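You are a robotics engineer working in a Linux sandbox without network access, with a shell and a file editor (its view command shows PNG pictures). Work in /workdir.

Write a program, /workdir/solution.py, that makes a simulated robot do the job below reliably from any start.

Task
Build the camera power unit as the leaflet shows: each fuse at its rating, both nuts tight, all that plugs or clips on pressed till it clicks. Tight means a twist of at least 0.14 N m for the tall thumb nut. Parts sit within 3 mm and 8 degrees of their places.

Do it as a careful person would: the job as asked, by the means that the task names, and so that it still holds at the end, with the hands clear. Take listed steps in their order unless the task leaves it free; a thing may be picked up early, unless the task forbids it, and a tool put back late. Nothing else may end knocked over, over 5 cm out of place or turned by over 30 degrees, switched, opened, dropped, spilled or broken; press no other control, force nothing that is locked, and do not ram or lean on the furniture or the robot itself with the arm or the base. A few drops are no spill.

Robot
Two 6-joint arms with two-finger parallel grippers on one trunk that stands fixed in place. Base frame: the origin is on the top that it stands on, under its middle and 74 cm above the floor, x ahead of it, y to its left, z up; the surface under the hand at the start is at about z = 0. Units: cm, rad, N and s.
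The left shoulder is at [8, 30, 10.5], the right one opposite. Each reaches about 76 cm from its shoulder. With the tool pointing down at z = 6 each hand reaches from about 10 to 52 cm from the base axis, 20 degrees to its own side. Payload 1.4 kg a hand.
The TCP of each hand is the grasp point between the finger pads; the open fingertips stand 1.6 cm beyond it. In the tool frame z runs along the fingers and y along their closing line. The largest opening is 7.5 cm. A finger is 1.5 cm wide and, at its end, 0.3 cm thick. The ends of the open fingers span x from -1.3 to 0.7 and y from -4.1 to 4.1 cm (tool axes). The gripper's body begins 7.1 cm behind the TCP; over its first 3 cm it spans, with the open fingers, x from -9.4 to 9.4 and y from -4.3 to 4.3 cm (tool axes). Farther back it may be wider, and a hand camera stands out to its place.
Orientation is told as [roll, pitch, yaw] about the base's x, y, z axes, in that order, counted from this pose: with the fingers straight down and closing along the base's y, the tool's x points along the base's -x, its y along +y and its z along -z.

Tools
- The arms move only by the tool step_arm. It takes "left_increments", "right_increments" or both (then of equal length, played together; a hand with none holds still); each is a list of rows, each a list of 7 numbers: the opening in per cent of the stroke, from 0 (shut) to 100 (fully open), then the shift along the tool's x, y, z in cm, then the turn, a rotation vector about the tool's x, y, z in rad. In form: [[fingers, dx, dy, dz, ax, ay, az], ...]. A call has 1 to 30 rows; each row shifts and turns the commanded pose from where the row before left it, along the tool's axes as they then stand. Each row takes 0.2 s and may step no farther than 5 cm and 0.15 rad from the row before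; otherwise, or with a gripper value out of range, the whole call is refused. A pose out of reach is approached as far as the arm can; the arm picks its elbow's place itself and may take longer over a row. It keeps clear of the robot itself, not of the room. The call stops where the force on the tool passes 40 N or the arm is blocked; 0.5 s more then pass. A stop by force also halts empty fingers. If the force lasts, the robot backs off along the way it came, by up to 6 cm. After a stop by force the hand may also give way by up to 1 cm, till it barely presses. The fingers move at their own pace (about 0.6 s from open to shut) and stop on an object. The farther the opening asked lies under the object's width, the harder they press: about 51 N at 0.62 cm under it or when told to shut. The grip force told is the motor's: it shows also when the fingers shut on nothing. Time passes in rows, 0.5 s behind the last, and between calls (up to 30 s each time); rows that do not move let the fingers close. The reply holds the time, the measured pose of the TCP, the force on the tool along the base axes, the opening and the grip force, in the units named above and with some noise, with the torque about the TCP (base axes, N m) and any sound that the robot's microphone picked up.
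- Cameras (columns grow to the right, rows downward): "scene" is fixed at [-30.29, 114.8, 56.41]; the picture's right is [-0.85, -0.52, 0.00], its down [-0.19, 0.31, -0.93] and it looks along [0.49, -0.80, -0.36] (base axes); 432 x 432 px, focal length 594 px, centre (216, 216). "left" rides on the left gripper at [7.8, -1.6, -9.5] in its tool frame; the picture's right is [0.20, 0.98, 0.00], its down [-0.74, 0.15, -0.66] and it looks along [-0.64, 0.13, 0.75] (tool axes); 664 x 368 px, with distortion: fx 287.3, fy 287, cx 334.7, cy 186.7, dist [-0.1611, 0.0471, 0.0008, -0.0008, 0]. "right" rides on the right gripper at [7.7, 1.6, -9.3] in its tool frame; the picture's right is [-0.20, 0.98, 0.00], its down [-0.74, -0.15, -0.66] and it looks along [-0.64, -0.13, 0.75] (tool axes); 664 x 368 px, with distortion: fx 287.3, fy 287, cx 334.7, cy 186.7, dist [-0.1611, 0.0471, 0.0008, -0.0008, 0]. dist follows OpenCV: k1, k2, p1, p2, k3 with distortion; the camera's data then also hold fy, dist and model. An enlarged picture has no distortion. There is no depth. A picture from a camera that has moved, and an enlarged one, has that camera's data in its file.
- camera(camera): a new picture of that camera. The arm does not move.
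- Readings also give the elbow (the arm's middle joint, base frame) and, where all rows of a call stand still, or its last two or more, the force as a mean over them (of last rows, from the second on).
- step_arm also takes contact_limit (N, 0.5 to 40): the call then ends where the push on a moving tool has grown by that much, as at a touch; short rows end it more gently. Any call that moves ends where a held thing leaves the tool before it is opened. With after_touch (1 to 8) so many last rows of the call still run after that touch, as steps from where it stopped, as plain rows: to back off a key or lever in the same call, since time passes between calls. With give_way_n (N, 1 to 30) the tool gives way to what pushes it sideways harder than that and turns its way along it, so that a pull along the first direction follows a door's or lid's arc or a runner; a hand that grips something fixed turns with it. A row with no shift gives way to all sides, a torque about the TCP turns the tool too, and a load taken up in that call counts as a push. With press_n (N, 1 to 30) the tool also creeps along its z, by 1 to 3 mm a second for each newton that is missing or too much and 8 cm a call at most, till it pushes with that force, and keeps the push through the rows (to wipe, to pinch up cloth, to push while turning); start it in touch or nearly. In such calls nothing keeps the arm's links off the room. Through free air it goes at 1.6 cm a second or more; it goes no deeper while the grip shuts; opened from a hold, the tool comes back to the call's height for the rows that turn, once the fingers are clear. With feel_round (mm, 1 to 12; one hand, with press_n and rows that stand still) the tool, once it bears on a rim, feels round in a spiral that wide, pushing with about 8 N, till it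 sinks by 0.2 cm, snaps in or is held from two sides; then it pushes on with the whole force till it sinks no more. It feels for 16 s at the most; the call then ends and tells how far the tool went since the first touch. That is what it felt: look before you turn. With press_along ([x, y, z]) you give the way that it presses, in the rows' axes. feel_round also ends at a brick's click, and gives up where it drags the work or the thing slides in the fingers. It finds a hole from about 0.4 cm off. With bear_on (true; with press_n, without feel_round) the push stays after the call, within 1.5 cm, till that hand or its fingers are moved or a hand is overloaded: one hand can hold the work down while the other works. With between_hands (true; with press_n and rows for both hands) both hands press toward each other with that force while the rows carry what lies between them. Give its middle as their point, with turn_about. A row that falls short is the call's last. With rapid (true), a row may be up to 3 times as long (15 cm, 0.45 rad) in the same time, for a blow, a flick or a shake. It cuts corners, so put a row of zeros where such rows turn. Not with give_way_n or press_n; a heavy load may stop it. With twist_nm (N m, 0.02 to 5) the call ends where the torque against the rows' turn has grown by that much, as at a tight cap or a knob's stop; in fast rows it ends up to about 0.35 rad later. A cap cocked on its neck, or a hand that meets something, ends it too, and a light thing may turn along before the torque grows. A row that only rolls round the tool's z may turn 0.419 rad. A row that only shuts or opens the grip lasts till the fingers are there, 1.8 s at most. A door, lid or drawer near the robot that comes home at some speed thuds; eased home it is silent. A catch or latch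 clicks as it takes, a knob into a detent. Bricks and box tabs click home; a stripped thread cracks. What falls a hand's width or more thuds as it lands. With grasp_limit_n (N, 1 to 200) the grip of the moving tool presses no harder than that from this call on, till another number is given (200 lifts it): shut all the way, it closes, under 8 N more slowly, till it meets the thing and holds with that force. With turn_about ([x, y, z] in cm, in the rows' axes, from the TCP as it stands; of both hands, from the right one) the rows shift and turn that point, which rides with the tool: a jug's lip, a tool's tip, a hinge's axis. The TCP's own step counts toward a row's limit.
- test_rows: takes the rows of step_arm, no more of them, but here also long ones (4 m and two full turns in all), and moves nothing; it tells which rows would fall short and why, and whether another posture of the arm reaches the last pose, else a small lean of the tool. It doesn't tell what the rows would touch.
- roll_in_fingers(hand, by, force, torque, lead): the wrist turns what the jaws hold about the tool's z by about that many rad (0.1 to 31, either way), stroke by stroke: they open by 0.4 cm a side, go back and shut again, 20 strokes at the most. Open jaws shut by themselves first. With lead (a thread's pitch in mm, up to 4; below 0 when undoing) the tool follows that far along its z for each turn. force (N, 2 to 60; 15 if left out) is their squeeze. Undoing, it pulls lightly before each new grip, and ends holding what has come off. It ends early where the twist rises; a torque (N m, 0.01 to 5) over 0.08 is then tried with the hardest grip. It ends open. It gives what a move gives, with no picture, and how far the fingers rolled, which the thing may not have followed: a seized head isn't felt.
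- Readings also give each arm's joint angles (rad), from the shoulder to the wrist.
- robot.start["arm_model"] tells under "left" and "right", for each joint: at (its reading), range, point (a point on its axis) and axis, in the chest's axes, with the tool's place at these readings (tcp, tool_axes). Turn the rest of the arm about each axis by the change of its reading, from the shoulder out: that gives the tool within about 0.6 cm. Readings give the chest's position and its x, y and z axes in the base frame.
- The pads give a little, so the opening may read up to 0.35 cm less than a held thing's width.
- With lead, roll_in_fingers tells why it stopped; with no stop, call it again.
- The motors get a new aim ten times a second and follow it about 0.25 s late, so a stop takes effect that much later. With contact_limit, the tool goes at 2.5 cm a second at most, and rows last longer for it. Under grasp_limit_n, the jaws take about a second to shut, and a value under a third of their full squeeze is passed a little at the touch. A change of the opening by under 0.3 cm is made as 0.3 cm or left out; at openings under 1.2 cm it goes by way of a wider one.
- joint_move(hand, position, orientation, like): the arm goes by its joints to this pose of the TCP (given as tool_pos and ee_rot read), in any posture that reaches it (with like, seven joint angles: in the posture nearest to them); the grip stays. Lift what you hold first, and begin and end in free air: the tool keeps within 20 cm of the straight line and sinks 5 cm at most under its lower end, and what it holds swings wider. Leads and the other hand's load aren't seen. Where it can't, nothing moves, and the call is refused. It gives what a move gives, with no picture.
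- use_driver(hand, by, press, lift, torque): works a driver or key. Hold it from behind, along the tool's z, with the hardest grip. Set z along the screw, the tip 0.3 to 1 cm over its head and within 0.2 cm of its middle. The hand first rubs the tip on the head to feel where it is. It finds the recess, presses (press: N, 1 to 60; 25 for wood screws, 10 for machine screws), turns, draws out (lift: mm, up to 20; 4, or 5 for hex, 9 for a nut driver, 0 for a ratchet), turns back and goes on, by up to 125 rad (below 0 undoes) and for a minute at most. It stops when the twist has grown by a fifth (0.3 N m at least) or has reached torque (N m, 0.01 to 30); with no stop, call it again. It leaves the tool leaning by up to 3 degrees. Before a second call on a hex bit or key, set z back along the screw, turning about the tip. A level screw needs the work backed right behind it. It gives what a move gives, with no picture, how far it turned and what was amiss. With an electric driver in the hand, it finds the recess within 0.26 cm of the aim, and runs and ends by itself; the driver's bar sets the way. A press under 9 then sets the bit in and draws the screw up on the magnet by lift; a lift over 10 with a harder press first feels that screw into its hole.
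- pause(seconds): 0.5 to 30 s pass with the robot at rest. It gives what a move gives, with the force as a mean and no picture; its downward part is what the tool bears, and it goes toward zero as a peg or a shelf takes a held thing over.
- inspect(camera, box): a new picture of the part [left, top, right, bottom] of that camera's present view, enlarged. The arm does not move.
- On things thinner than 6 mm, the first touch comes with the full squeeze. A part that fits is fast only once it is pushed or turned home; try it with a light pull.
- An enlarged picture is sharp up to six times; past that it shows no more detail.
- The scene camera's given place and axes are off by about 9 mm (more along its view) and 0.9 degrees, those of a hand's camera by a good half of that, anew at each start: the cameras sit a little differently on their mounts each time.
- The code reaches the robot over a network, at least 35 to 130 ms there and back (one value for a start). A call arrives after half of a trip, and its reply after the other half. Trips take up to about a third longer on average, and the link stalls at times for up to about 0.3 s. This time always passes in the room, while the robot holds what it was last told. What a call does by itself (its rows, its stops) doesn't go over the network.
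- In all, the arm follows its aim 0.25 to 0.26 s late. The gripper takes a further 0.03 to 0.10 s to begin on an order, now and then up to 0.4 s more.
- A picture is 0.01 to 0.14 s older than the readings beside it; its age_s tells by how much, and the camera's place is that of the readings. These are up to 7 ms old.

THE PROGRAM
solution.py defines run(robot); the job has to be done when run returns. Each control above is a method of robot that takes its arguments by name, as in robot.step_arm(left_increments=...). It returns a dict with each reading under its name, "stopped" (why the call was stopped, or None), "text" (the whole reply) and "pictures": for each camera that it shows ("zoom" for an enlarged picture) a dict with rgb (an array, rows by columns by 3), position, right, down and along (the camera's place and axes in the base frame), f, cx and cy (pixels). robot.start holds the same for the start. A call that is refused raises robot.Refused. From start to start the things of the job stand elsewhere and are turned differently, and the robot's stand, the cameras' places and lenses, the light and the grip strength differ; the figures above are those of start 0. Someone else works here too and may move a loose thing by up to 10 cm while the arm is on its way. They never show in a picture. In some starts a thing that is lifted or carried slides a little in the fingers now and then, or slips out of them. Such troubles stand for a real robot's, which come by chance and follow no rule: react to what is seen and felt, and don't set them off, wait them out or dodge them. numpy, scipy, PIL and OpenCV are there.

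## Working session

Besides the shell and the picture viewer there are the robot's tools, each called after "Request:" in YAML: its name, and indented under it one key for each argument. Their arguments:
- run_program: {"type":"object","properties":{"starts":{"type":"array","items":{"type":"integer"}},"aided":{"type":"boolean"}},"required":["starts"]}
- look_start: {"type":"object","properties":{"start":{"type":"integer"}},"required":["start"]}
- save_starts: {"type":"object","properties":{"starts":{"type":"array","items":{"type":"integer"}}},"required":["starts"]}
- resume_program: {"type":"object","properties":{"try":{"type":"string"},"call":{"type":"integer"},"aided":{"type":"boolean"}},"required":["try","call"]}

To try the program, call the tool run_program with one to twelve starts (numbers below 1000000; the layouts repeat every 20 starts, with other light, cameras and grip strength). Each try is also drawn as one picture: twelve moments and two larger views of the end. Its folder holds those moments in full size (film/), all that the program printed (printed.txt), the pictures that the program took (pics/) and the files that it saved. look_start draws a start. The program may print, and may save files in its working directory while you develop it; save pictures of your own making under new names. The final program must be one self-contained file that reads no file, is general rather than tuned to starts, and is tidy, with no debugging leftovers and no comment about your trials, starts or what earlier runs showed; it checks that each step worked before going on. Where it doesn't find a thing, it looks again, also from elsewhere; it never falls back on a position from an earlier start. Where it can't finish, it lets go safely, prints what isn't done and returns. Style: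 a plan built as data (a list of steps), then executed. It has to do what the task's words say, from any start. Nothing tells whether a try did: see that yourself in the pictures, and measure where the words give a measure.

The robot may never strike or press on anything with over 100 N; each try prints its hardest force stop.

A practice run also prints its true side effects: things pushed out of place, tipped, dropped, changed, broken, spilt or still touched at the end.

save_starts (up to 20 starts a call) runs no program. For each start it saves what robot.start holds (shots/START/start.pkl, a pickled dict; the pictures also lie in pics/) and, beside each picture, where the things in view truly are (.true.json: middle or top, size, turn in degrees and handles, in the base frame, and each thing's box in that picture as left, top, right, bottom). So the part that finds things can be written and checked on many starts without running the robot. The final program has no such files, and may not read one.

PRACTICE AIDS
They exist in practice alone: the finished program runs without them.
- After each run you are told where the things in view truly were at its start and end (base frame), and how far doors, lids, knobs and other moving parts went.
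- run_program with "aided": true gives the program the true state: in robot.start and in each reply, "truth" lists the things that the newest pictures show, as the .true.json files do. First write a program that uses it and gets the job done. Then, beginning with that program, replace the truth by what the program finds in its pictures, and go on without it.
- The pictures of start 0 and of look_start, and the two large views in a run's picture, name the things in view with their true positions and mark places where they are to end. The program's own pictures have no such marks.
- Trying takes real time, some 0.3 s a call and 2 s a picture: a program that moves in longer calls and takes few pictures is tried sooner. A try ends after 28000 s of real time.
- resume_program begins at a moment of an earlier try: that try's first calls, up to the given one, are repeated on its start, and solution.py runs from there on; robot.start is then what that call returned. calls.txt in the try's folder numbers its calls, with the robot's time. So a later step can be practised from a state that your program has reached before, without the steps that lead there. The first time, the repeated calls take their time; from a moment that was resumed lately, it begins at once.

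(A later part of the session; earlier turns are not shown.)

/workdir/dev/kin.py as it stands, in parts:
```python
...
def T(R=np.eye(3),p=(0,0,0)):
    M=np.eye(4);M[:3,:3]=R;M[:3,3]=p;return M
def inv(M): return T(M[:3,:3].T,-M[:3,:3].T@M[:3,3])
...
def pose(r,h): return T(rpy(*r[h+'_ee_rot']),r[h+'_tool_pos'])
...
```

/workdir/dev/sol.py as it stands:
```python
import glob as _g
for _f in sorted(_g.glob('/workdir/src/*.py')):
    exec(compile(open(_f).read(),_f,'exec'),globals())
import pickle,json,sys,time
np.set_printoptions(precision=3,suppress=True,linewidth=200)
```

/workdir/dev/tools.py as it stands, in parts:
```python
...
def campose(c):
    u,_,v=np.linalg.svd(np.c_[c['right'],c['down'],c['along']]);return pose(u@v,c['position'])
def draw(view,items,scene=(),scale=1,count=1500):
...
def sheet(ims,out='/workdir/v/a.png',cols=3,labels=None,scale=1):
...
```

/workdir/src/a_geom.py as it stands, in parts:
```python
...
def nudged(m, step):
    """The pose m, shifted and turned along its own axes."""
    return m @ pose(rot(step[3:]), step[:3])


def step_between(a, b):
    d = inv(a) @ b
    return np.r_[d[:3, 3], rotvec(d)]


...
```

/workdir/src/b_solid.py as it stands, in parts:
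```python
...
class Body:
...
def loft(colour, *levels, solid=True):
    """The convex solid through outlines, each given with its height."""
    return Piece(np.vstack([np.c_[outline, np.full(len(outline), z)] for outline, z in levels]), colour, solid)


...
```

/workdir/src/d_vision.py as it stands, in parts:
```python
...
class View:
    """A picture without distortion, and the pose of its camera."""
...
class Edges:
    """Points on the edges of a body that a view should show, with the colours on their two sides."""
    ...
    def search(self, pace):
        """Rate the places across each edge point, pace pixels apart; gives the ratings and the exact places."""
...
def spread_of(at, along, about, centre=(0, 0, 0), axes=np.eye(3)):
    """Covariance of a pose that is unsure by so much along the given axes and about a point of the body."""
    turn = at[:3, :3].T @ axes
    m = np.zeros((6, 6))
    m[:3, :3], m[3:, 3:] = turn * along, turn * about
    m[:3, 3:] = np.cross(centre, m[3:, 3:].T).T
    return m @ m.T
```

```bash
cd /workdir/dev; cat >> tools.py <<'EOF'
def calibrate2(make,P,groups,free=None,iters=4,prior=0.1,count=700,wide=(2.5,1.5,1,0.7),pose_sd=(1,1,1,.2,.2,.2),pace=1):
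    """groups: list of dict(at, obs=[dict(view,arg,scene)]); one pose per group; make(P,arg)."""
    P=dict(P);P0=dict(P);free=free or list(P)
    for g in groups: g['at0']=g['at']
    for it in range(iters):
        cache={};G=[];last=it>=iters-2
        for gi,g in enumerate(groups):
          for o in g['obs']:
            a=o.get('arg')
            if a not in cache:
                body=make(P,a);dE=[]
                for k in free:
                    b2=make({**P,k:P[k]+1e-3},a)
                    dE.append((np.array([(q.corners[i],q.corners[j]) for p,q in zip(body.pieces,b2.pieces) for i,j,_,_ in p.edges])-body.ends)/1e-3)
                cache[a]=body,np.array(dE)
            body,dE=cache[a]
            e=Edges(o['view'],body,g['at'],o.get('scene',()),count)
            if len(e.points)<10: continue
            d=dE[:,e.edge];d=d[:,:,0]*(1-e.share[:,None])+d[:,:,1]*e.share[:,None]
            G.append((gi,np.c_[(d*e.gradient).sum(2).T,e.jacobian],*e.search(1 if last else pace)))
        n=len(free);x=np.zeros(n+6*len(groups));off=np.r_[[P[k]-P0[k] for k in free],np.concatenate([step_between(g['at0'],g['at']) for g in groups])]
        pr=1/np.r_[np.full(n,prior),np.concatenate([g.get('sd',pose_sd) for g in groups])]**2
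        for w in (wide if not last else (1.5,1,0.7,0.6)):
          for _ in range(2):
            H=np.diag(pr);gr=-(off+x)*pr;rs=[];su=[]
            for i,Jm,rating,place in G:
                ix=np.r_[:n,n+6*i:n+6*i+6]
                miss=place-(Jm@x[ix])[:,None];near=rating*np.exp(-miss**2/2/w**2);t=near.sum(1);wt=t/(t+.15)/(w/0.6)**2*0.3
                r=(near*miss).sum(1)/(t+1e-9)
                H[np.ix_(ix,ix)]+=(Jm.T*wt)@Jm;gr[ix]+=Jm.T@(wt*r);rs.append(np.sqrt((wt*r*r).sum()/(wt.sum()+1e-9)));su.append((rating*np.exp(-miss**2/2)).max(1).mean())
            x+=np.linalg.solve(H,gr)
        for i,k in enumerate(free): P[k]+=x[i]
        for i,g in enumerate(groups): g['at']=nudged(g['at'],x[n+6*i:n+6*i+6])
    print('rms',np.mean(rs).round(3),'support',np.round(su,2))
    sd=np.sqrt(np.diag(np.linalg.inv(H)))[:n]
    print('  '.join(f'{k}={P[k]:.3f}({s*1000:.0f})' for k,s in zip(free,sd)))
    return P
class NS:
    def __init__(s,P): s.__dict__.update(P)
EOF
cat > cal_finger.py <<'EOF'
from tools import *
import kin
DARK=(85,85,90)
def make(P,gap):
    p=NS(P);L=[]
    for s in (1,-1):
        def lev(xf,xb,yi,yf,yb): return np.array([(xf,s*(gap/2+yi)),(xb,s*(gap/2+yi)),(xb,s*(gap/2+yb)),(xf,s*(gap/2+yf))])
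        a=(lev(p.f0,p.b0,p.i0,p.t0,p.t0),p.z0);b=(lev(p.f1,p.b1,p.i0,p.t1,0.3),p.z1);c=(lev(p.f2,p.b2,p.i2,p.t2,0.6),-4.5)
        L+=[loft(DARK,a,b),loft(DARK,b,c)]
    return Body(L)
P=dict(f0=0.7,b0=-0.5,i0=0,t0=0.22,z0=1.6,f1=0.7,b1=-1.9,t1=0.6,z1=-0.5,f2=0.7,b2=-4.8,i2=0.25,t2=2.0)
st=pickle.load(open('/workdir/shots/4/start.pkl','rb'))
D,F=pickle.load(open('/workdir/runs/010_start4/fr.pkl','rb'))
def tipcorner(v,s):
    pass
if __name__=='__main__':
    groups=[]
    for h in ('left','right'):
        M0=inv(kin.pose(st,h))@campose(st['pictures'][h])
        obs=[dict(view=View(f['pics'][1],M0),arg=f['r'][h+'_finger_gap']) for f in F if f['h']==h]
        o=obs[1]
        f=max((fit([o['view']],make(P,o['arg']),EYE,spread_of(EYE,0.5,0.005)) for _ in range(6)),key=lambda f:f.support);print(f.support,f.at[:3,3])
        groups.append(dict(at=f.at,obs=obs,sd=(1,1,1,.01,.01,.01)))
    P=calibrate2(make,P,groups,[k for k in P if k not in ('z0','f0')],iters=9,prior=0.5,wide=(10,6,4,2),pace=2)
    for g in groups: print(step_between(EYE,g['at']))
    sheet([draw(o['view'],[(make(P,o['arg']),g['at'])],count=4000) for g in groups for o in g['obs']],cols=2)
EOF
python3 cal_finger.py
```

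```text
0.3495110380602419 [-1.058 -0.221  0.821]
0.27560758693486553 [ 0.22  -0.119 -0.681]
rms 0.559 support [0.46 0.45 0.41 0.11 0.41 0.37 0.37 0.14]
b0=-0.530(22)  i0=0.042(2)  t0=0.333(5)  f1=0.905(16)  b1=-2.508(25)  t1=0.694(5)  z1=-1.158(14)  f2=1.005(30)  b2=-4.890(157)  i2=0.264(3)  t2=2.011(6)
[-1.32  -0.199  1.039 -0.001  0.015 -0.003]
[-0.018 -0.143 -0.509  0.013  0.015 -0.002]
```

View /workdir/v/a.png

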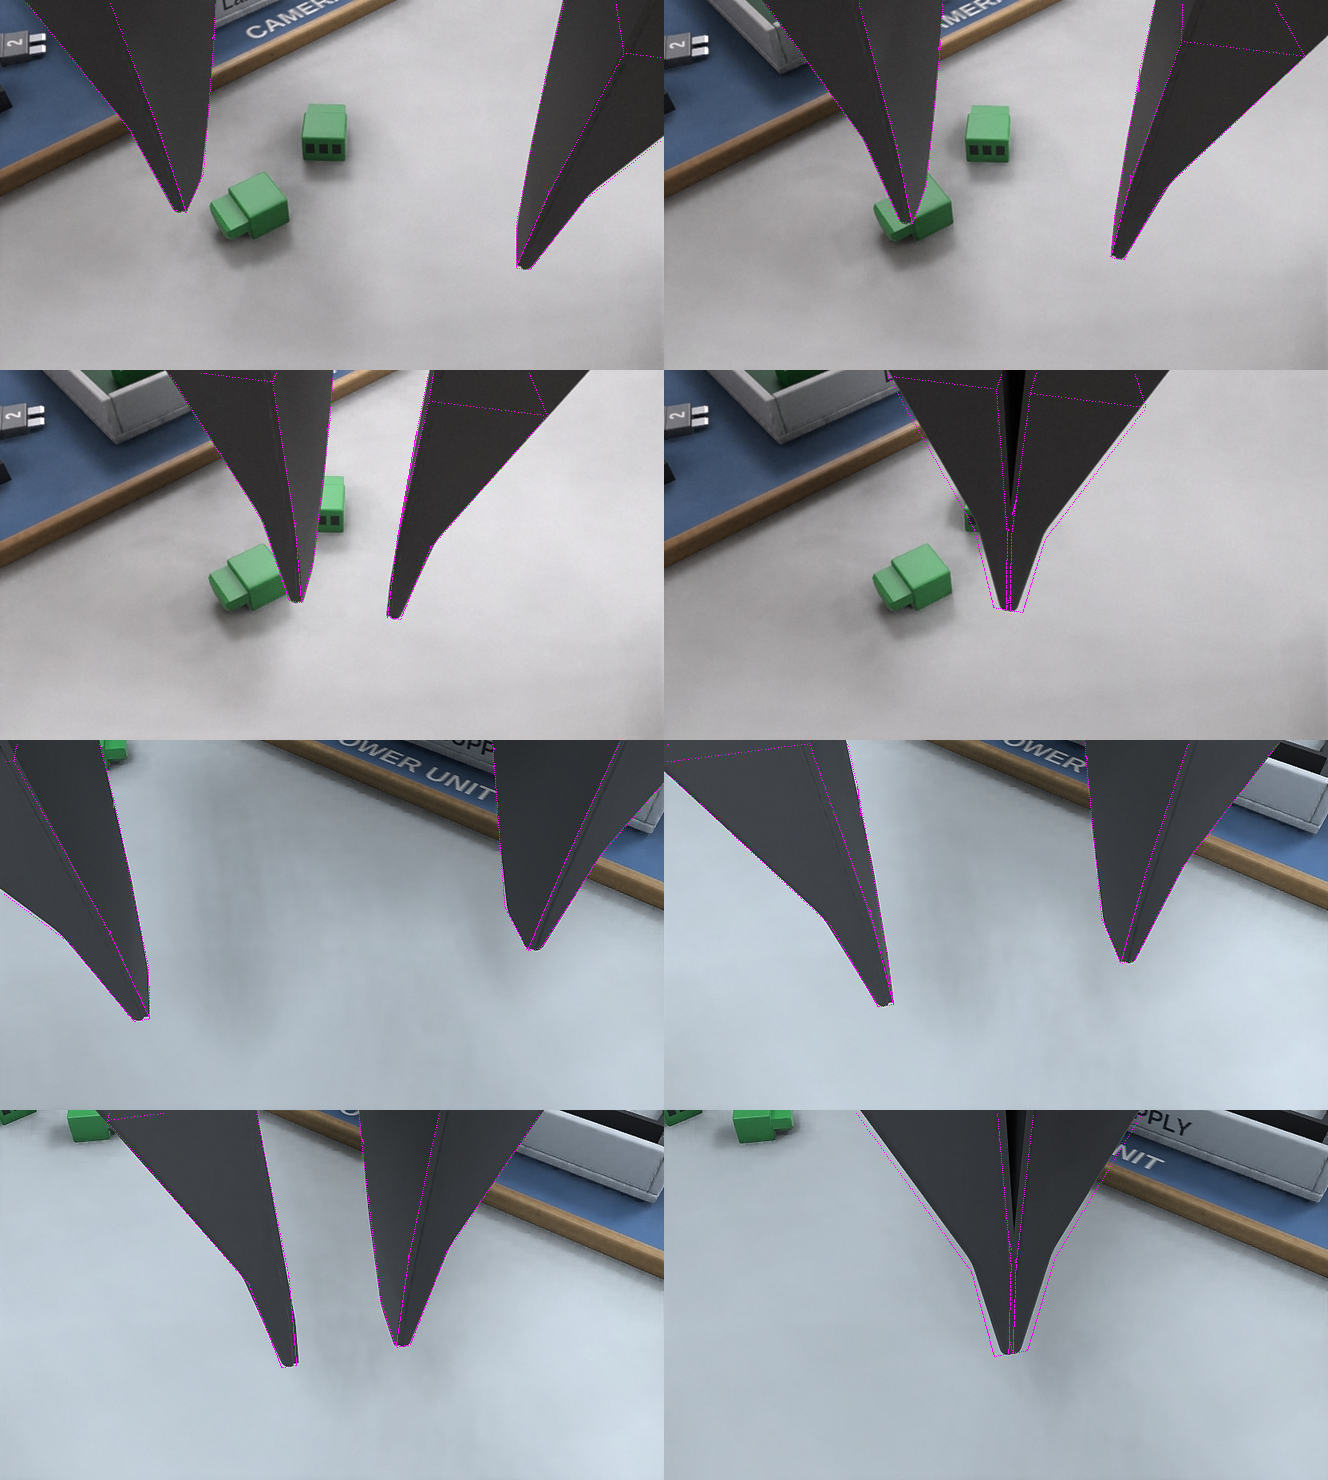

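```bash
cd /workdir; python3 - <<'EOF'
import pickle,numpy as np
for i in range(0,20,2):
    d=pickle.load(open(f'shots/{i}/start.pkl','rb'))
    print(i,d['chest position'],d['arm_model']['left']['point'][0],d['left_tool_pos'],d['pictures']['left']['f'],d['pictures']['right']['f'],d['pictures']['left']['dist'][:2],d['pictures']['left']['rgb'].shape)
import sys;sys.path.insert(0,'dev')
from tools import *
st=pickle.load(open('shots/4/start.pkl','rb'))
from PIL import Image
ims=[cv2.imread(f'shots/{i}/pics/000_{h}.png')[::-1,::-1,::-1] for i in range(0,20,2) for h in ('left','right')]
sheet(ims,cols=4,scale=0.72)
EOF
```

```text
0 [-0.0, 0.01, 10.51] [6.0, 30.0, -4.09] [39.65, 29.68, 11.72] 287.3 287.3 [-0.1611  0.0471] (368, 664, 3)
2 [-0.01, 0.0, 10.51] [6.0, 30.0, -4.09] [39.84, 29.66, 11.63] 287.3 287.3 [-0.1611  0.0471] (368, 664, 3)
4 [-0.01, -0.02, 10.51] [6.0, 30.0, -4.09] [39.65, 29.71, 11.12] 287.3 287.3 [-0.1611  0.0471] (368, 664, 3)
6 [0.01, -0.0, 10.5] [6.0, 30.0, -4.09] [39.54, 29.66, 11.23] 287.3 287.3 [-0.1611  0.0471] (368, 664, 3)
8 [0.0, -0.01, 10.49] [6.0, 30.0, -4.09] [39.61, 29.69, 11.0] 287.3 287.3 [-0.1611  0.0471] (368, 664, 3)
10 [0.0, 0.01, 10.5] [6.0, 30.0, -4.09] [39.62, 29.7, 10.98] 287.3 287.3 [-0.1611  0.0471] (368, 664, 3)
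12 [0.01, -0.0, 10.48] [6.0, 30.0, -4.09] [39.4, 29.65, 11.19] 287.3 287.3 [-0.1611  0.0471] (368, 664, 3)
14 [-0.0, 0.01, 10.5] [6.0, 30.0, -4.09] [39.84, 29.67, 10.87] 287.3 287.3 [-0.1611  0.0471] (368, 664, 3)
16 [-0.0, -0.01, 10.5] [6.0, 30.0, -4.09] [39.66, 29.67, 11.09] 287.3 287.3 [-0.1611  0.0471] (368, 664, 3)
18 [0.0, -0.02, 10.5] [6.0, 30.0, -4.09] [39.66, 29.69, 10.99] 287.3 287.3 [-0.1611  0.0471] (368, 664, 3)
```

View /workdir/v/a.png

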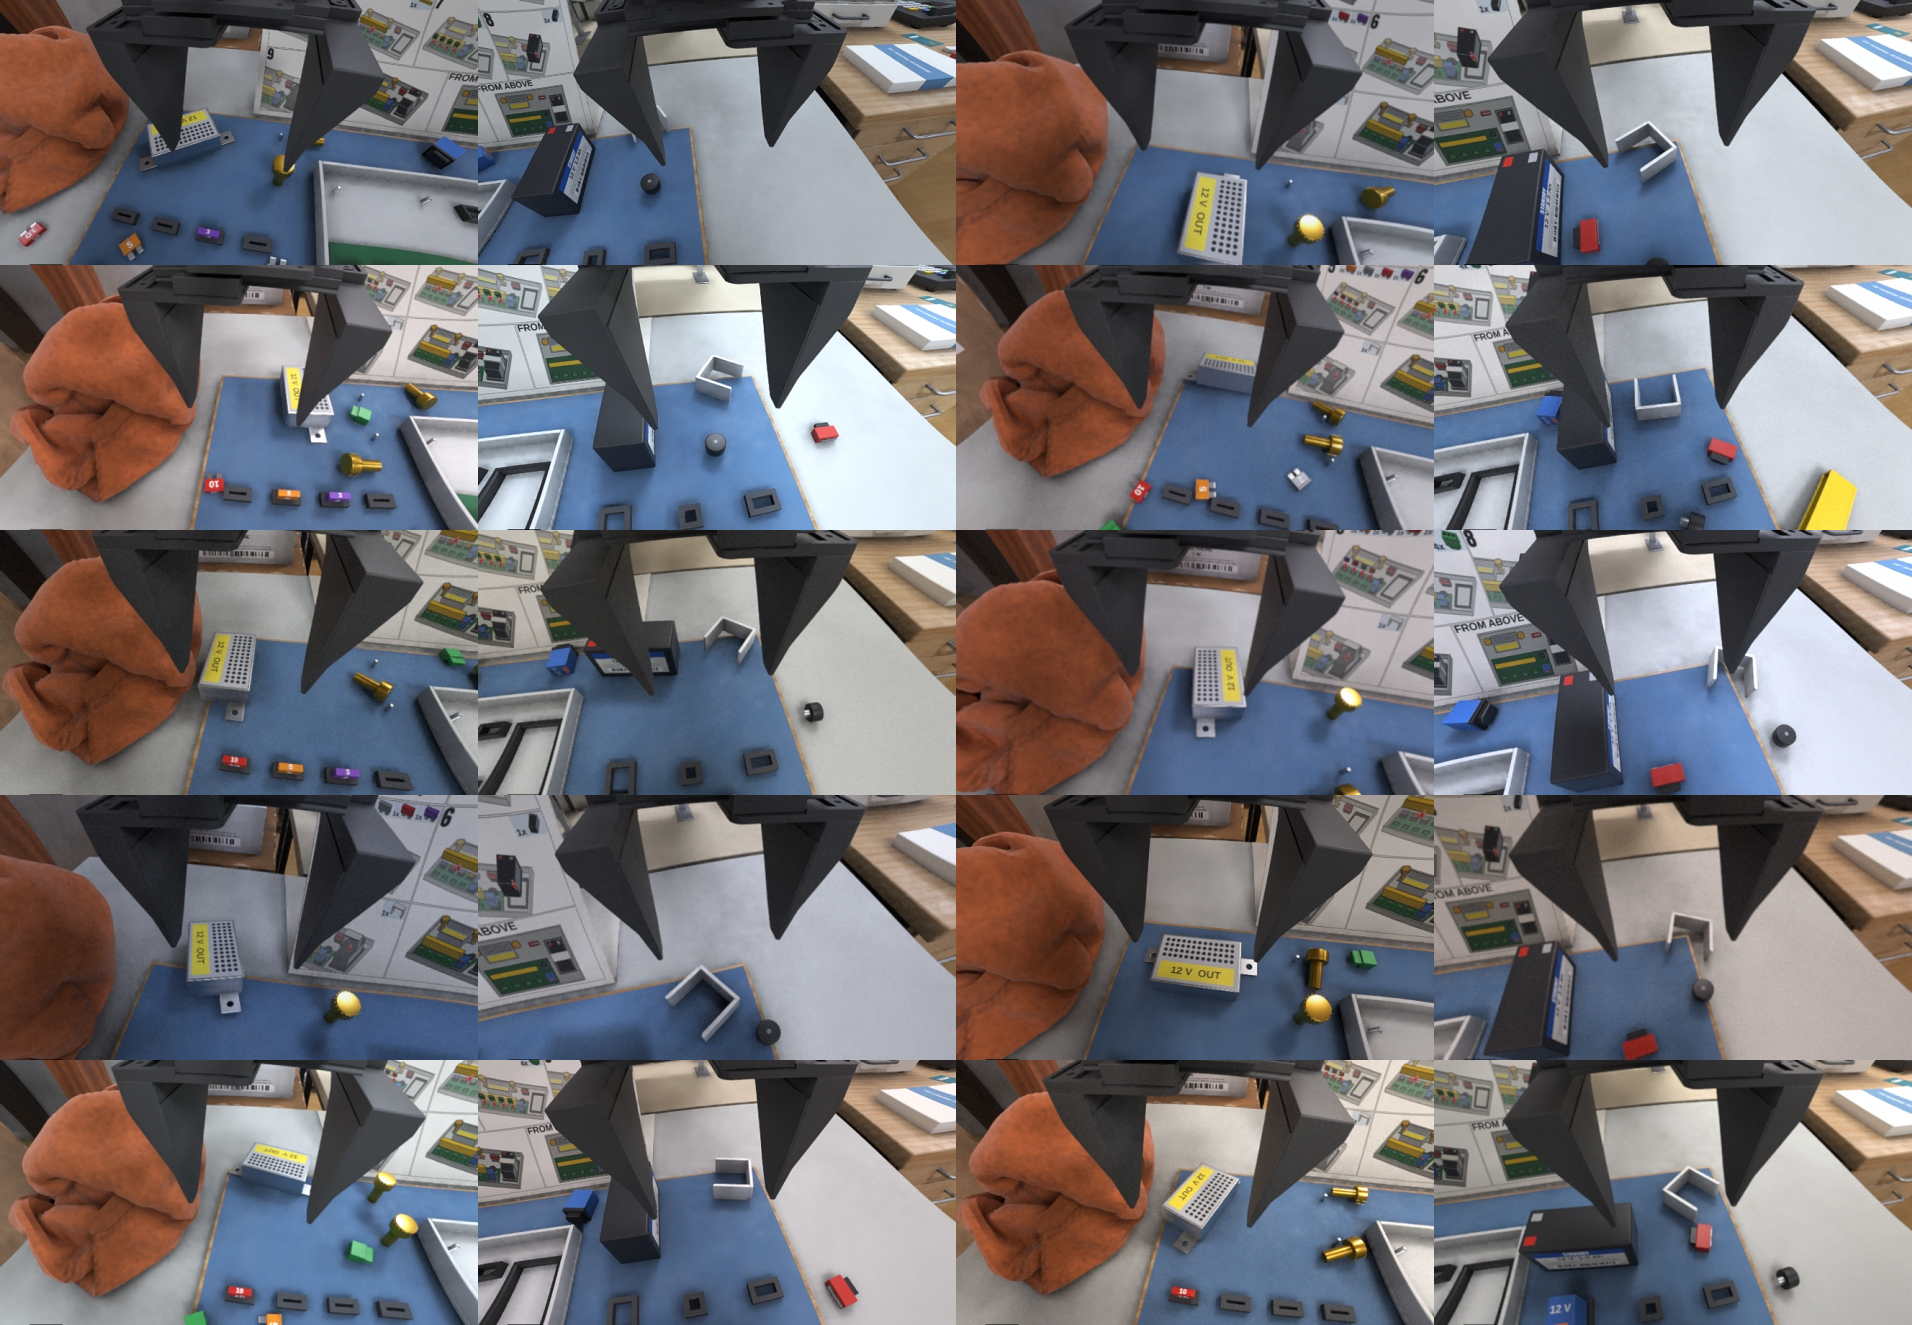

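```bash
cd /workdir; ls; ls src dev runs
```

```text
dev
pics
runs
shots
solution.py
src
start0
v
dev:
__pycache__
armerr.py
build.py
cal_chassis.py
cal_chassis2.py
cal_chassis3.py
cal_finger.py
chassis.pkl
chassis2.pkl
chassis3.pkl
ex.py
kin.py
mont.py
sol.py
tools.py

runs:
002_start4
003_start4
004_start4
005_start4
006_start4
007_start4
008_start4
009_start4
010_start4

src:
a_geom.py
b_solid.py
d_vision.py
```

```bash
cd /workdir; cat src/a_geom.py src/b_solid.py src/d_vision.py
```

```text
import itertools
import math

import cv2
import numpy as np
from scipy.optimize import least_squares, linear_sum_assignment
from scipy.spatial import ConvexHull
from scipy.spatial.transform import Rotation

# ======================================================================== poses
# A pose is a 4 x 4 matrix; lengths are in cm.

EYE = np.eye(4)
X, Y, Z = np.eye(3)
TOOL_DOWN = np.diag([-1.0, 1.0, -1.0])


def pose(turn=None, at=(0, 0, 0)):
    m = np.eye(4)
    if turn is not None:
        m[:3, :3] = turn
    m[:3, 3] = at
    return m


def shift(*at):
    return pose(None, at if len(at) == 3 else at[0])


def rot(vector):
    return cv2.Rodrigues(np.asarray(vector, float))[0]


def rotvec(turn):
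    v = np.array([turn[2, 1] - turn[1, 2], turn[0, 2] - turn[2, 0], turn[1, 0] - turn[0, 1]]) / 2
    sine, cosine = math.sqrt(v @ v), (turn[0, 0] + turn[1, 1] + turn[2, 2] - 1) / 2
    if cosine < -0.9:
        return Rotation.from_matrix(turn[:3, :3]).as_rotvec()
    return v if sine < 1e-9 else v * (math.atan2(sine, cosine) / sine)


def spin(vector):
    return pose(rot(vector))


def inv(m):
    return pose(m[:3, :3].T, -m[:3, :3].T @ m[:3, 3])


def apply(m, points):
    return np.asarray(points, float) @ m[:3, :3].T + m[:3, 3]


def unit(v):
    v = np.asarray(v, float)
    return v / np.maximum(np.linalg.norm(v, axis=-1, keepdims=True), 1e-12)


def norm(v):
    return float(np.linalg.norm(v))


def nudged(m, step):
    """The pose m, shifted and turned along its own axes."""
    return m @ pose(rot(step[3:]), step[:3])


def step_between(a, b):
    d = inv(a) @ b
    return np.r_[d[:3, 3], rotvec(d)]


def tool_turn(roll, pitch, yaw):
    return rot(Z * yaw) @ rot(Y * pitch) @ rot(X * roll) @ TOOL_DOWN


def turn_onto(a, b):
    """The least turn that brings the direction a onto b."""
    axis = np.cross(a, b)
    if norm(axis) < 1e-9:
        return np.eye(3) if a @ b > 0 else rot(unit(np.cross(a, [0.8, 0.6, 0.01])) * math.pi)
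    return rot(unit(axis) * math.atan2(norm(axis), a @ b))


def angle(a, b):
    return math.acos(np.clip(unit(a) @ unit(b), -1, 1))
# ======================================================================== solids
# Things are modelled as unions of coloured convex pieces.


class Piece:
    """A convex solid: its corners, the planes of its faces and its edges."""

    def __init__(self, corners, colour, solid=True):
        self.corners, self.colour, self.solid = np.asarray(corners, float), np.array(colour, float), solid
        hull = ConvexHull(self.corners)
        planes, face = [], []
        for equation in hull.equations:
            same = [i for i, p in enumerate(planes) if np.abs(p - equation).max() < 1e-5]
            face.append(same[0] if same else len(planes))
            if not same:
                planes.append(equation)
        self.planes = np.array(planes)
        self.edges = [(*np.delete(hull.simplices[i], k), face[i], face[j])
                      for i, around in enumerate(hull.neighbors) for k, j in enumerate(around)
                      if i < j and face[i] != face[j]]
        self.low, self.high = self.corners.min(0), self.corners.max(0)


class Body:
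    def __init__(self, pieces):
        self.pieces = pieces
        self.corners = np.vstack([p.corners for p in pieces if p.solid])
        self.low, self.high = self.corners.min(0), self.corners.max(0)
        self.middle, self.radius = (self.low + self.high) / 2, norm(self.high - self.low) / 2
        self.centres = np.array([(p.low + p.high) / 2 for p in pieces])
        self.radii = np.array([norm(p.high - p.low) / 2 for p in pieces])
        self.ends = np.array([(p.corners[a], p.corners[b]) for p in pieces for a, b, _, _ in p.edges])
        self.sides = np.array([(p.planes[f], p.planes[g]) for p in pieces for _, _, f, g in p.edges])
        self.owner = np.array([i for i, p in enumerate(pieces) for _ in p.edges])

    def cast(self, origin, rays):
        """For unit rays from one origin: distance, normal and colour of the first hit."""
        reach, normal, colour = np.full(len(rays), np.inf), np.zeros((len(rays), 3)), np.zeros((len(rays), 3))
        to = self.centres - origin
        cone = np.sqrt(np.maximum((to * to).sum(1) - self.radii ** 2, 0))
        near = (to @ rays.T > cone[:, None]) | (cone == 0)[:, None]
        for i in np.flatnonzero(near.any(1)):
            piece, idx = self.pieces[i], np.flatnonzero(near[i])
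            slope = piece.planes[:, :3] @ rays[idx].T
            slope[slope == 0] = 1e-12
            t = -(piece.planes[:, :3] @ origin + piece.planes[:, 3])[:, None] / slope
            entering = np.where(slope < 0, t, -np.inf)
            enter, leave = entering.max(0), np.where(slope > 0, t, np.inf).min(0)
            hit = (enter < leave) & (enter > 0) & (enter < reach[idx])
            idx = idx[hit]
            reach[idx], colour[idx] = enter[hit], piece.colour
            normal[idx] = piece.planes[entering[:, hit].argmax(0), :3]
        return reach, normal, colour

    def clearance(self, points, limit=3.0):
        """Roughly how far each point is from the body; below 0 inside it."""
        gap = np.full(len(points), limit)
        low, high = points.min(0) - limit, points.max(0) + limit
        for piece in self.pieces:
            if piece.solid and (piece.high > low).all() and (piece.low < high).all():
                gap = np.minimum(gap, (piece.planes[:, :3] @ points.T + piece.planes[:, 3:]).max(0))
        return gap


def cast(scene, origin, rays):
    """Ray casting in a list of (body, pose); also tells which of them each ray hits."""
    reach, which = np.full(len(rays), np.inf), np.full(len(rays), -1)
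    normal, colour = np.zeros((len(rays), 3)), np.zeros((len(rays), 3))
    for i, (body, at) in enumerate(scene):
        r, n, c = body.cast(apply(inv(at), origin), rays @ at[:3, :3])
        hit = r < reach
        reach[hit], normal[hit], colour[hit], which[hit] = r[hit], n[hit] @ at[:3, :3].T, c[hit], i
    return reach, normal, colour, which


def rect(dx, dy, x=0.0, y=0.0):
    return np.array([(-1, -1), (1, -1), (1, 1), (-1, 1)]) * (dx / 2, dy / 2) + (x, y)


def ring(radius, x=0.0, y=0.0, n=20):
    a = (np.arange(n) + 0.5) * 2 * math.pi / n
    return np.c_[np.cos(a), np.sin(a)] * radius * 2 / (1 + math.cos(math.pi / n)) + (x, y)


def loft(colour, *levels, solid=True):
    """The convex solid through outlines, each given with its height."""
    return Piece(np.vstack([np.c_[outline, np.full(len(outline), z)] for outline, z in levels]), colour, solid)


def prism(colour, outline, z0, z1):
    return loft(colour, (outline, z0), (outline, z1))


def patch(colour, outline, axis, level):
    """A printed mark on a face; the outline is in the two other axes."""
    return Piece(np.vstack([np.insert(outline, axis, level + d, 1) for d in (-0.004, 0.004)]), colour, False)


def walls(colour, outer, inner, z0, z1, lead=0.0):
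    """A tube between two outlines with as many corners, its mouth bevelled by lead."""
    pieces, middle = [], inner.mean(0)
    for i in range(len(outer)):
        side = [i - 1, i]
        if len(inner) == 4:
            mouth = inner + lead * np.sign(inner - middle)
        else:
            mouth = inner + lead * unit(inner - middle)
        levels = [(np.vstack([outer[side], inner[side]]), z0), (inner[side], z1 - lead),
                  (np.vstack([outer[side], mouth[side]]), z1)]
        pieces.append(loft(colour, *levels))
    return pieces
# ======================================================================== fitting models to pictures


class View:
    """A picture without distortion, and the pose of its camera."""

    def __init__(self, picture, at, balance=(1, 1, 1)):
        rgb = picture["rgb"].astype(np.float32)
        self.f, self.centre = picture["f"], np.array([picture["cx"], picture["cy"]]) - 0.5
        self.size = np.array(rgb.shape[1::-1])
        self.valid = np.ones(rgb.shape[:2], np.uint8)
        if "dist" in picture:
            lens = np.array([[self.f, 0, self.centre[0]], [0, picture["fy"], self.centre[1]], [0, 0, 1]])
            self.size, self.centre = self.size + (200, 110), self.centre + (100, 55)
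            ideal = np.array([[self.f, 0, self.centre[0]], [0, self.f, self.centre[1]], [0, 0, 1]])
            maps = cv2.initUndistortRectifyMap(lens, np.array(picture["dist"], float), None, ideal,
                                               tuple(map(int, self.size)), cv2.CV_32FC1)
            rgb = cv2.remap(rgb, *maps, cv2.INTER_CUBIC, borderMode=cv2.BORDER_REPLICATE)
            self.valid = cv2.remap(self.valid, *maps, cv2.INTER_NEAREST)
        self.rgb, self.at = np.maximum(rgb, 0) * np.float32(balance), at
        self.valid = cv2.erode(self.valid, np.ones((7, 7), np.uint8), borderValue=0)

    @property
    def eye(self):
        return self.at[:3, 3]

    def project(self, points):
        p = apply(inv(self.at), points)
        return p[..., :2] / np.maximum(p[..., 2:], 1e-3) * self.f + self.centre

    def rays(self, pixels):
        p = (np.asarray(pixels, float) - self.centre) / self.f
        return unit(np.concatenate([p, np.ones_like(p[..., :1])], -1)) @ self.at[:3, :3].T

    def on_level(self, pixels, z):
        rays = self.rays(pixels)
        return self.eye + rays * ((z - self.eye[2]) / np.minimum(rays[..., 2:], -1e-3))

    def holds(self, pixels):
        u, v = np.clip(np.rint(pixels), 0, self.size - 1).astype(int).T
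        return self.valid[v, u].T > 0

    def colours(self, pixels, blur=0.0):
        image = cv2.GaussianBlur(self.rgb, (0, 0), blur) if blur else self.rgb
        p = np.float32(pixels)
        if p.ndim == 2:
            return self.colours(p[:, None], blur)[:, 0]
        return cv2.remap(image, p[..., 0], p[..., 1], cv2.INTER_LINEAR, borderMode=cv2.BORDER_REPLICATE)


def shaded(colour, normal):
    return colour * (0.62 + 0.38 * np.clip(normal[:, 2:], -0.5, 1))


def likeness(seen, expected):
    """How well a colour in the picture agrees with the model's, from 0 to 1."""
    a, b = seen.sum(-1, keepdims=True) + 45, expected.sum(-1, keepdims=True) + 45
    hue = (((seen + 15) / a - (expected + 15) / b) ** 2).sum(-1)
    return np.exp(-hue / (2 * 0.11 ** 2) - np.log(a / b)[..., 0] ** 2 / (2 * 0.6 ** 2))


class Edges:
    """Points on the edges of a body that a view should show, with the colours on their two sides."""

    def __init__(self, view, body, at, scene, count):
        eye = apply(inv(at), view.eye)
        facing = body.sides[..., :3] @ eye + body.sides[..., 3] > 0
        sharp = (body.sides[:, 0, :3] * body.sides[:, 1, :3]).sum(1) < 0.85
        edge = np.flatnonzero((facing[:, 0] != facing[:, 1]) | (facing[:, 0] & sharp))
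        a, b = body.ends[edge, 0], body.ends[edge, 1]
        length = np.linalg.norm(b - a, axis=1)
        pixel = norm(np.clip(eye, body.low, body.high) - eye) / view.f
        for _ in range(2):
            run = np.cumsum(length)
            marks = np.arange(1.5 * pixel, run[-1], max(3 * pixel, run[-1] / (30 * count)))
            k = np.searchsorted(run, marks)
            share = 1 - (run[k] - marks) / length[k]
            points = a[k] + (b - a)[k] * share[:, None]
            pixels = view.project(apply(at, points))
            keep = np.flatnonzero(view.holds(pixels))
            if len(keep) == 0:
                break
            length = length * np.isin(np.arange(len(length)), k[keep]) + 1e-9
        keep = keep[::max(1, round(len(keep) / (3 * count)))]
        k, share, points, pixels = k[keep], share[keep], points[keep], pixels[keep]
        along = view.project(apply(at, points + 0.01 * unit(b - a)[k])) - pixels
        across = unit(along) @ [[0, 1], [-1, 0]]
        rays = view.rays(np.vstack([pixels, pixels - 2 * across, pixels + 2 * across]))
        reach, normal, colour, which = (x.reshape(3, len(k), *x.shape[1:])
                                        for x in cast([(body, at), *scene], view.eye, rays))
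        distance = np.linalg.norm(points - eye, axis=1)
        reach = np.minimum(reach, 1e3)
        sides = np.stack([shaded(colour[1], normal[1]), shaded(colour[2], normal[2])], 1)
        differ = (np.abs(colour[1] - colour[2]).sum(1) > 20) | ((normal[1] * normal[2]).sum(1) < 0.85)
        covered = ((which[1:] > 0) & (reach[1:] < distance - 0.3)).any(0)
        keep = (reach[0] > distance - 0.03) & differ & ~covered & (which[1:] == 0).any(0)
        self.view, self.edge, self.share = view, edge[k][keep], share[keep]
        self.points, self.pixels, self.across = points[keep], pixels[keep], across[keep]
        self.sides, self.known = sides[keep], (which[1:] >= 0).T[keep]
        local = inv(view.at) @ at
        p = apply(local, self.points)
        self.gradient = np.c_[self.across, -(self.across * p[:, :2]).sum(1) / p[:, 2]] * view.f / p[:, 2:] @ local[:3, :3]
        self.jacobian = np.c_[self.gradient, np.cross(self.points, self.gradient)]

    def search(self, pace):
        """Rate the places across each edge point, pace pixels apart; gives the ratings and the exact places."""
        steps = np.arange(-SEARCH - 2, SEARCH + 3) * pace
        line = self.pixels[:, None] + steps[:, None] * self.across[:, None]
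        along = (self.across @ [[0, 1], [-1, 0]])[:, None] * pace
        seen = self.view.colours(np.vstack([line - along, line, line + along]), 0.5 * pace)
        seen = seen.reshape(3, len(line), len(steps), 3).mean(0)
        slope = np.linalg.norm(seen[:, 2:] - seen[:, :-2], axis=2)
        before, after = seen[:, :-4], seen[:, 4:]
        low, mid, high = slope[:, :-2], slope[:, 1:-1], slope[:, 2:]
        contrast = mid / (30 + np.linalg.norm(before + after, axis=2) / 2)
        rating = (mid >= low) * (mid > high) * contrast ** 2 / (contrast ** 2 + 0.07 ** 2)
        for side, colour in enumerate((before, after)):
            rating *= np.where(self.known[:, side, None], 0.05 + 0.95 * likeness(colour, self.sides[:, side, None]), 0.8)
        change = self.sides[:, 1] - self.sides[:, 0]
        sure = self.known.all(1) & (np.linalg.norm(change, axis=1) > 0.2 * np.linalg.norm(self.sides, axis=2).max(1))
        agree = (unit(after - before) * unit(change)[:, None]).sum(2)
        rating *= np.where(sure[:, None], np.clip(0.55 + 0.6 * agree, 0.05, 1), 0.8)
        rating *= self.view.holds(line[:, 2:-2])
        exact = np.clip((high - low) / np.maximum(2 * (2 * mid - low - high), 1e-6), -0.5, 0.5)
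        return rating, (steps[2:-2] + exact * pace)


SEARCH = 14
RANDOM = np.random.default_rng(1)


class Fit:
    """A pose found in pictures: how well it is supported (0 to 1), by how many points, and its covariance."""

    def __init__(self, at, support=0.0, count=0, spread=None):
        self.at, self.support, self.count, self.spread = at, support, count, spread


def best_step(jacobian, rating, pace, spread, offset):
    """Search the steps that the spread allows for the one that lays most edge points on edges."""
    thin = slice(None, None, max(1, len(rating) // 200))
    jacobian, rating = jacobian[thin] / pace[thin, None], rating[thin].astype(np.float32)
    mean, cov, information = -offset, spread, np.linalg.inv(spread)
    rows = np.arange(len(rating))[:, None]
    for width in (1.6, 1.3, 1.0, 0.8):
        kernel = np.exp(-np.arange(-4, 5) ** 2 / (2 * width ** 2))
        padded = np.pad(rating, ((0, 0), (5, 5)))
        soft = np.max([np.roll(padded, k - 4, 1) * w for k, w in enumerate(kernel)], 0)
        steps = mean + RANDOM.standard_normal((900, 6)) @ np.linalg.cholesky(cov).T
        steps[0] = mean
        place = np.clip(np.rint(jacobian @ steps.T) + SEARCH + 5, 0, soft.shape[1] - 1).astype(int)
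        merit = soft[rows, place].mean(0) - 0.003 * (((steps + offset) @ information) * (steps + offset)).sum(1)
        best = steps[np.argsort(-merit)[:40]]
        mean, cov = best[:4].mean(0), np.cov(best.T) * 0.7 + cov * 0.02
    return mean


def fit(views, body, at, spread, scene=(), count=300):
    """Refine the pose of a body until its edges lie on those in the views; spread is the covariance of at."""
    first, information, cov, result = at, np.linalg.inv(spread), spread, Fit(at)
    for attempt in range(5):
        groups = [g for g in (Edges(v, body, at, scene, count) for v in views) if len(g.points) > 5]
        if not groups:
            return Fit(first)
        paces = [np.clip(2.5 * np.sqrt(((g.jacobian @ cov) * g.jacobian).sum(1).mean()) / SEARCH, 1, 8) for g in groups]
        rating, place = (np.vstack(x) for x in zip(*(g.search(p) for g, p in zip(groups, paces))))
        jacobian = np.vstack([g.jacobian for g in groups])
        pace = np.concatenate([np.full(len(g.points), p) for g, p in zip(groups, paces)])
        offset = step_between(first, at)
        step = best_step(jacobian, rating, pace, spread, offset) if attempt == 0 else np.zeros(6)
        for width in (2.0, 1.5, 1.2, 0.9, 0.7, 0.6):
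            miss = place - (jacobian @ step)[:, None]
            near = rating * np.exp(-miss ** 2 / (2 * (width * pace[:, None]) ** 2))
            total = near.sum(1)
            weight = total / (total + 0.15) / pace ** 2 * min(1, 100 / len(pace))
            normal = (jacobian.T * weight) @ jacobian + information
            pull = jacobian.T @ (weight * (near * miss).sum(1) / (total + 1e-9))
            step = step + np.linalg.solve(normal, pull - information @ (offset + step))
        at, cov = nudged(at, step), np.linalg.inv(normal) * 9
        support = (rating * np.exp(-miss ** 2 / (2 * pace[:, None] ** 2))).max(1).mean()
        result = Fit(at, support, len(pace), cov / 9)
        if pace.max() == 1 and np.abs(jacobian @ step).mean() < 0.7:
            break
    return result


def spread_of(at, along, about, centre=(0, 0, 0), axes=np.eye(3)):
    """Covariance of a pose that is unsure by so much along the given axes and about a point of the body."""
    turn = at[:3, :3].T @ axes
    m = np.zeros((6, 6))
    m[:3, :3], m[3:, 3:] = turn * along, turn * about
    m[:3, 3:] = np.cross(centre, m[3:, 3:].T).T
    return m @ m.T
```

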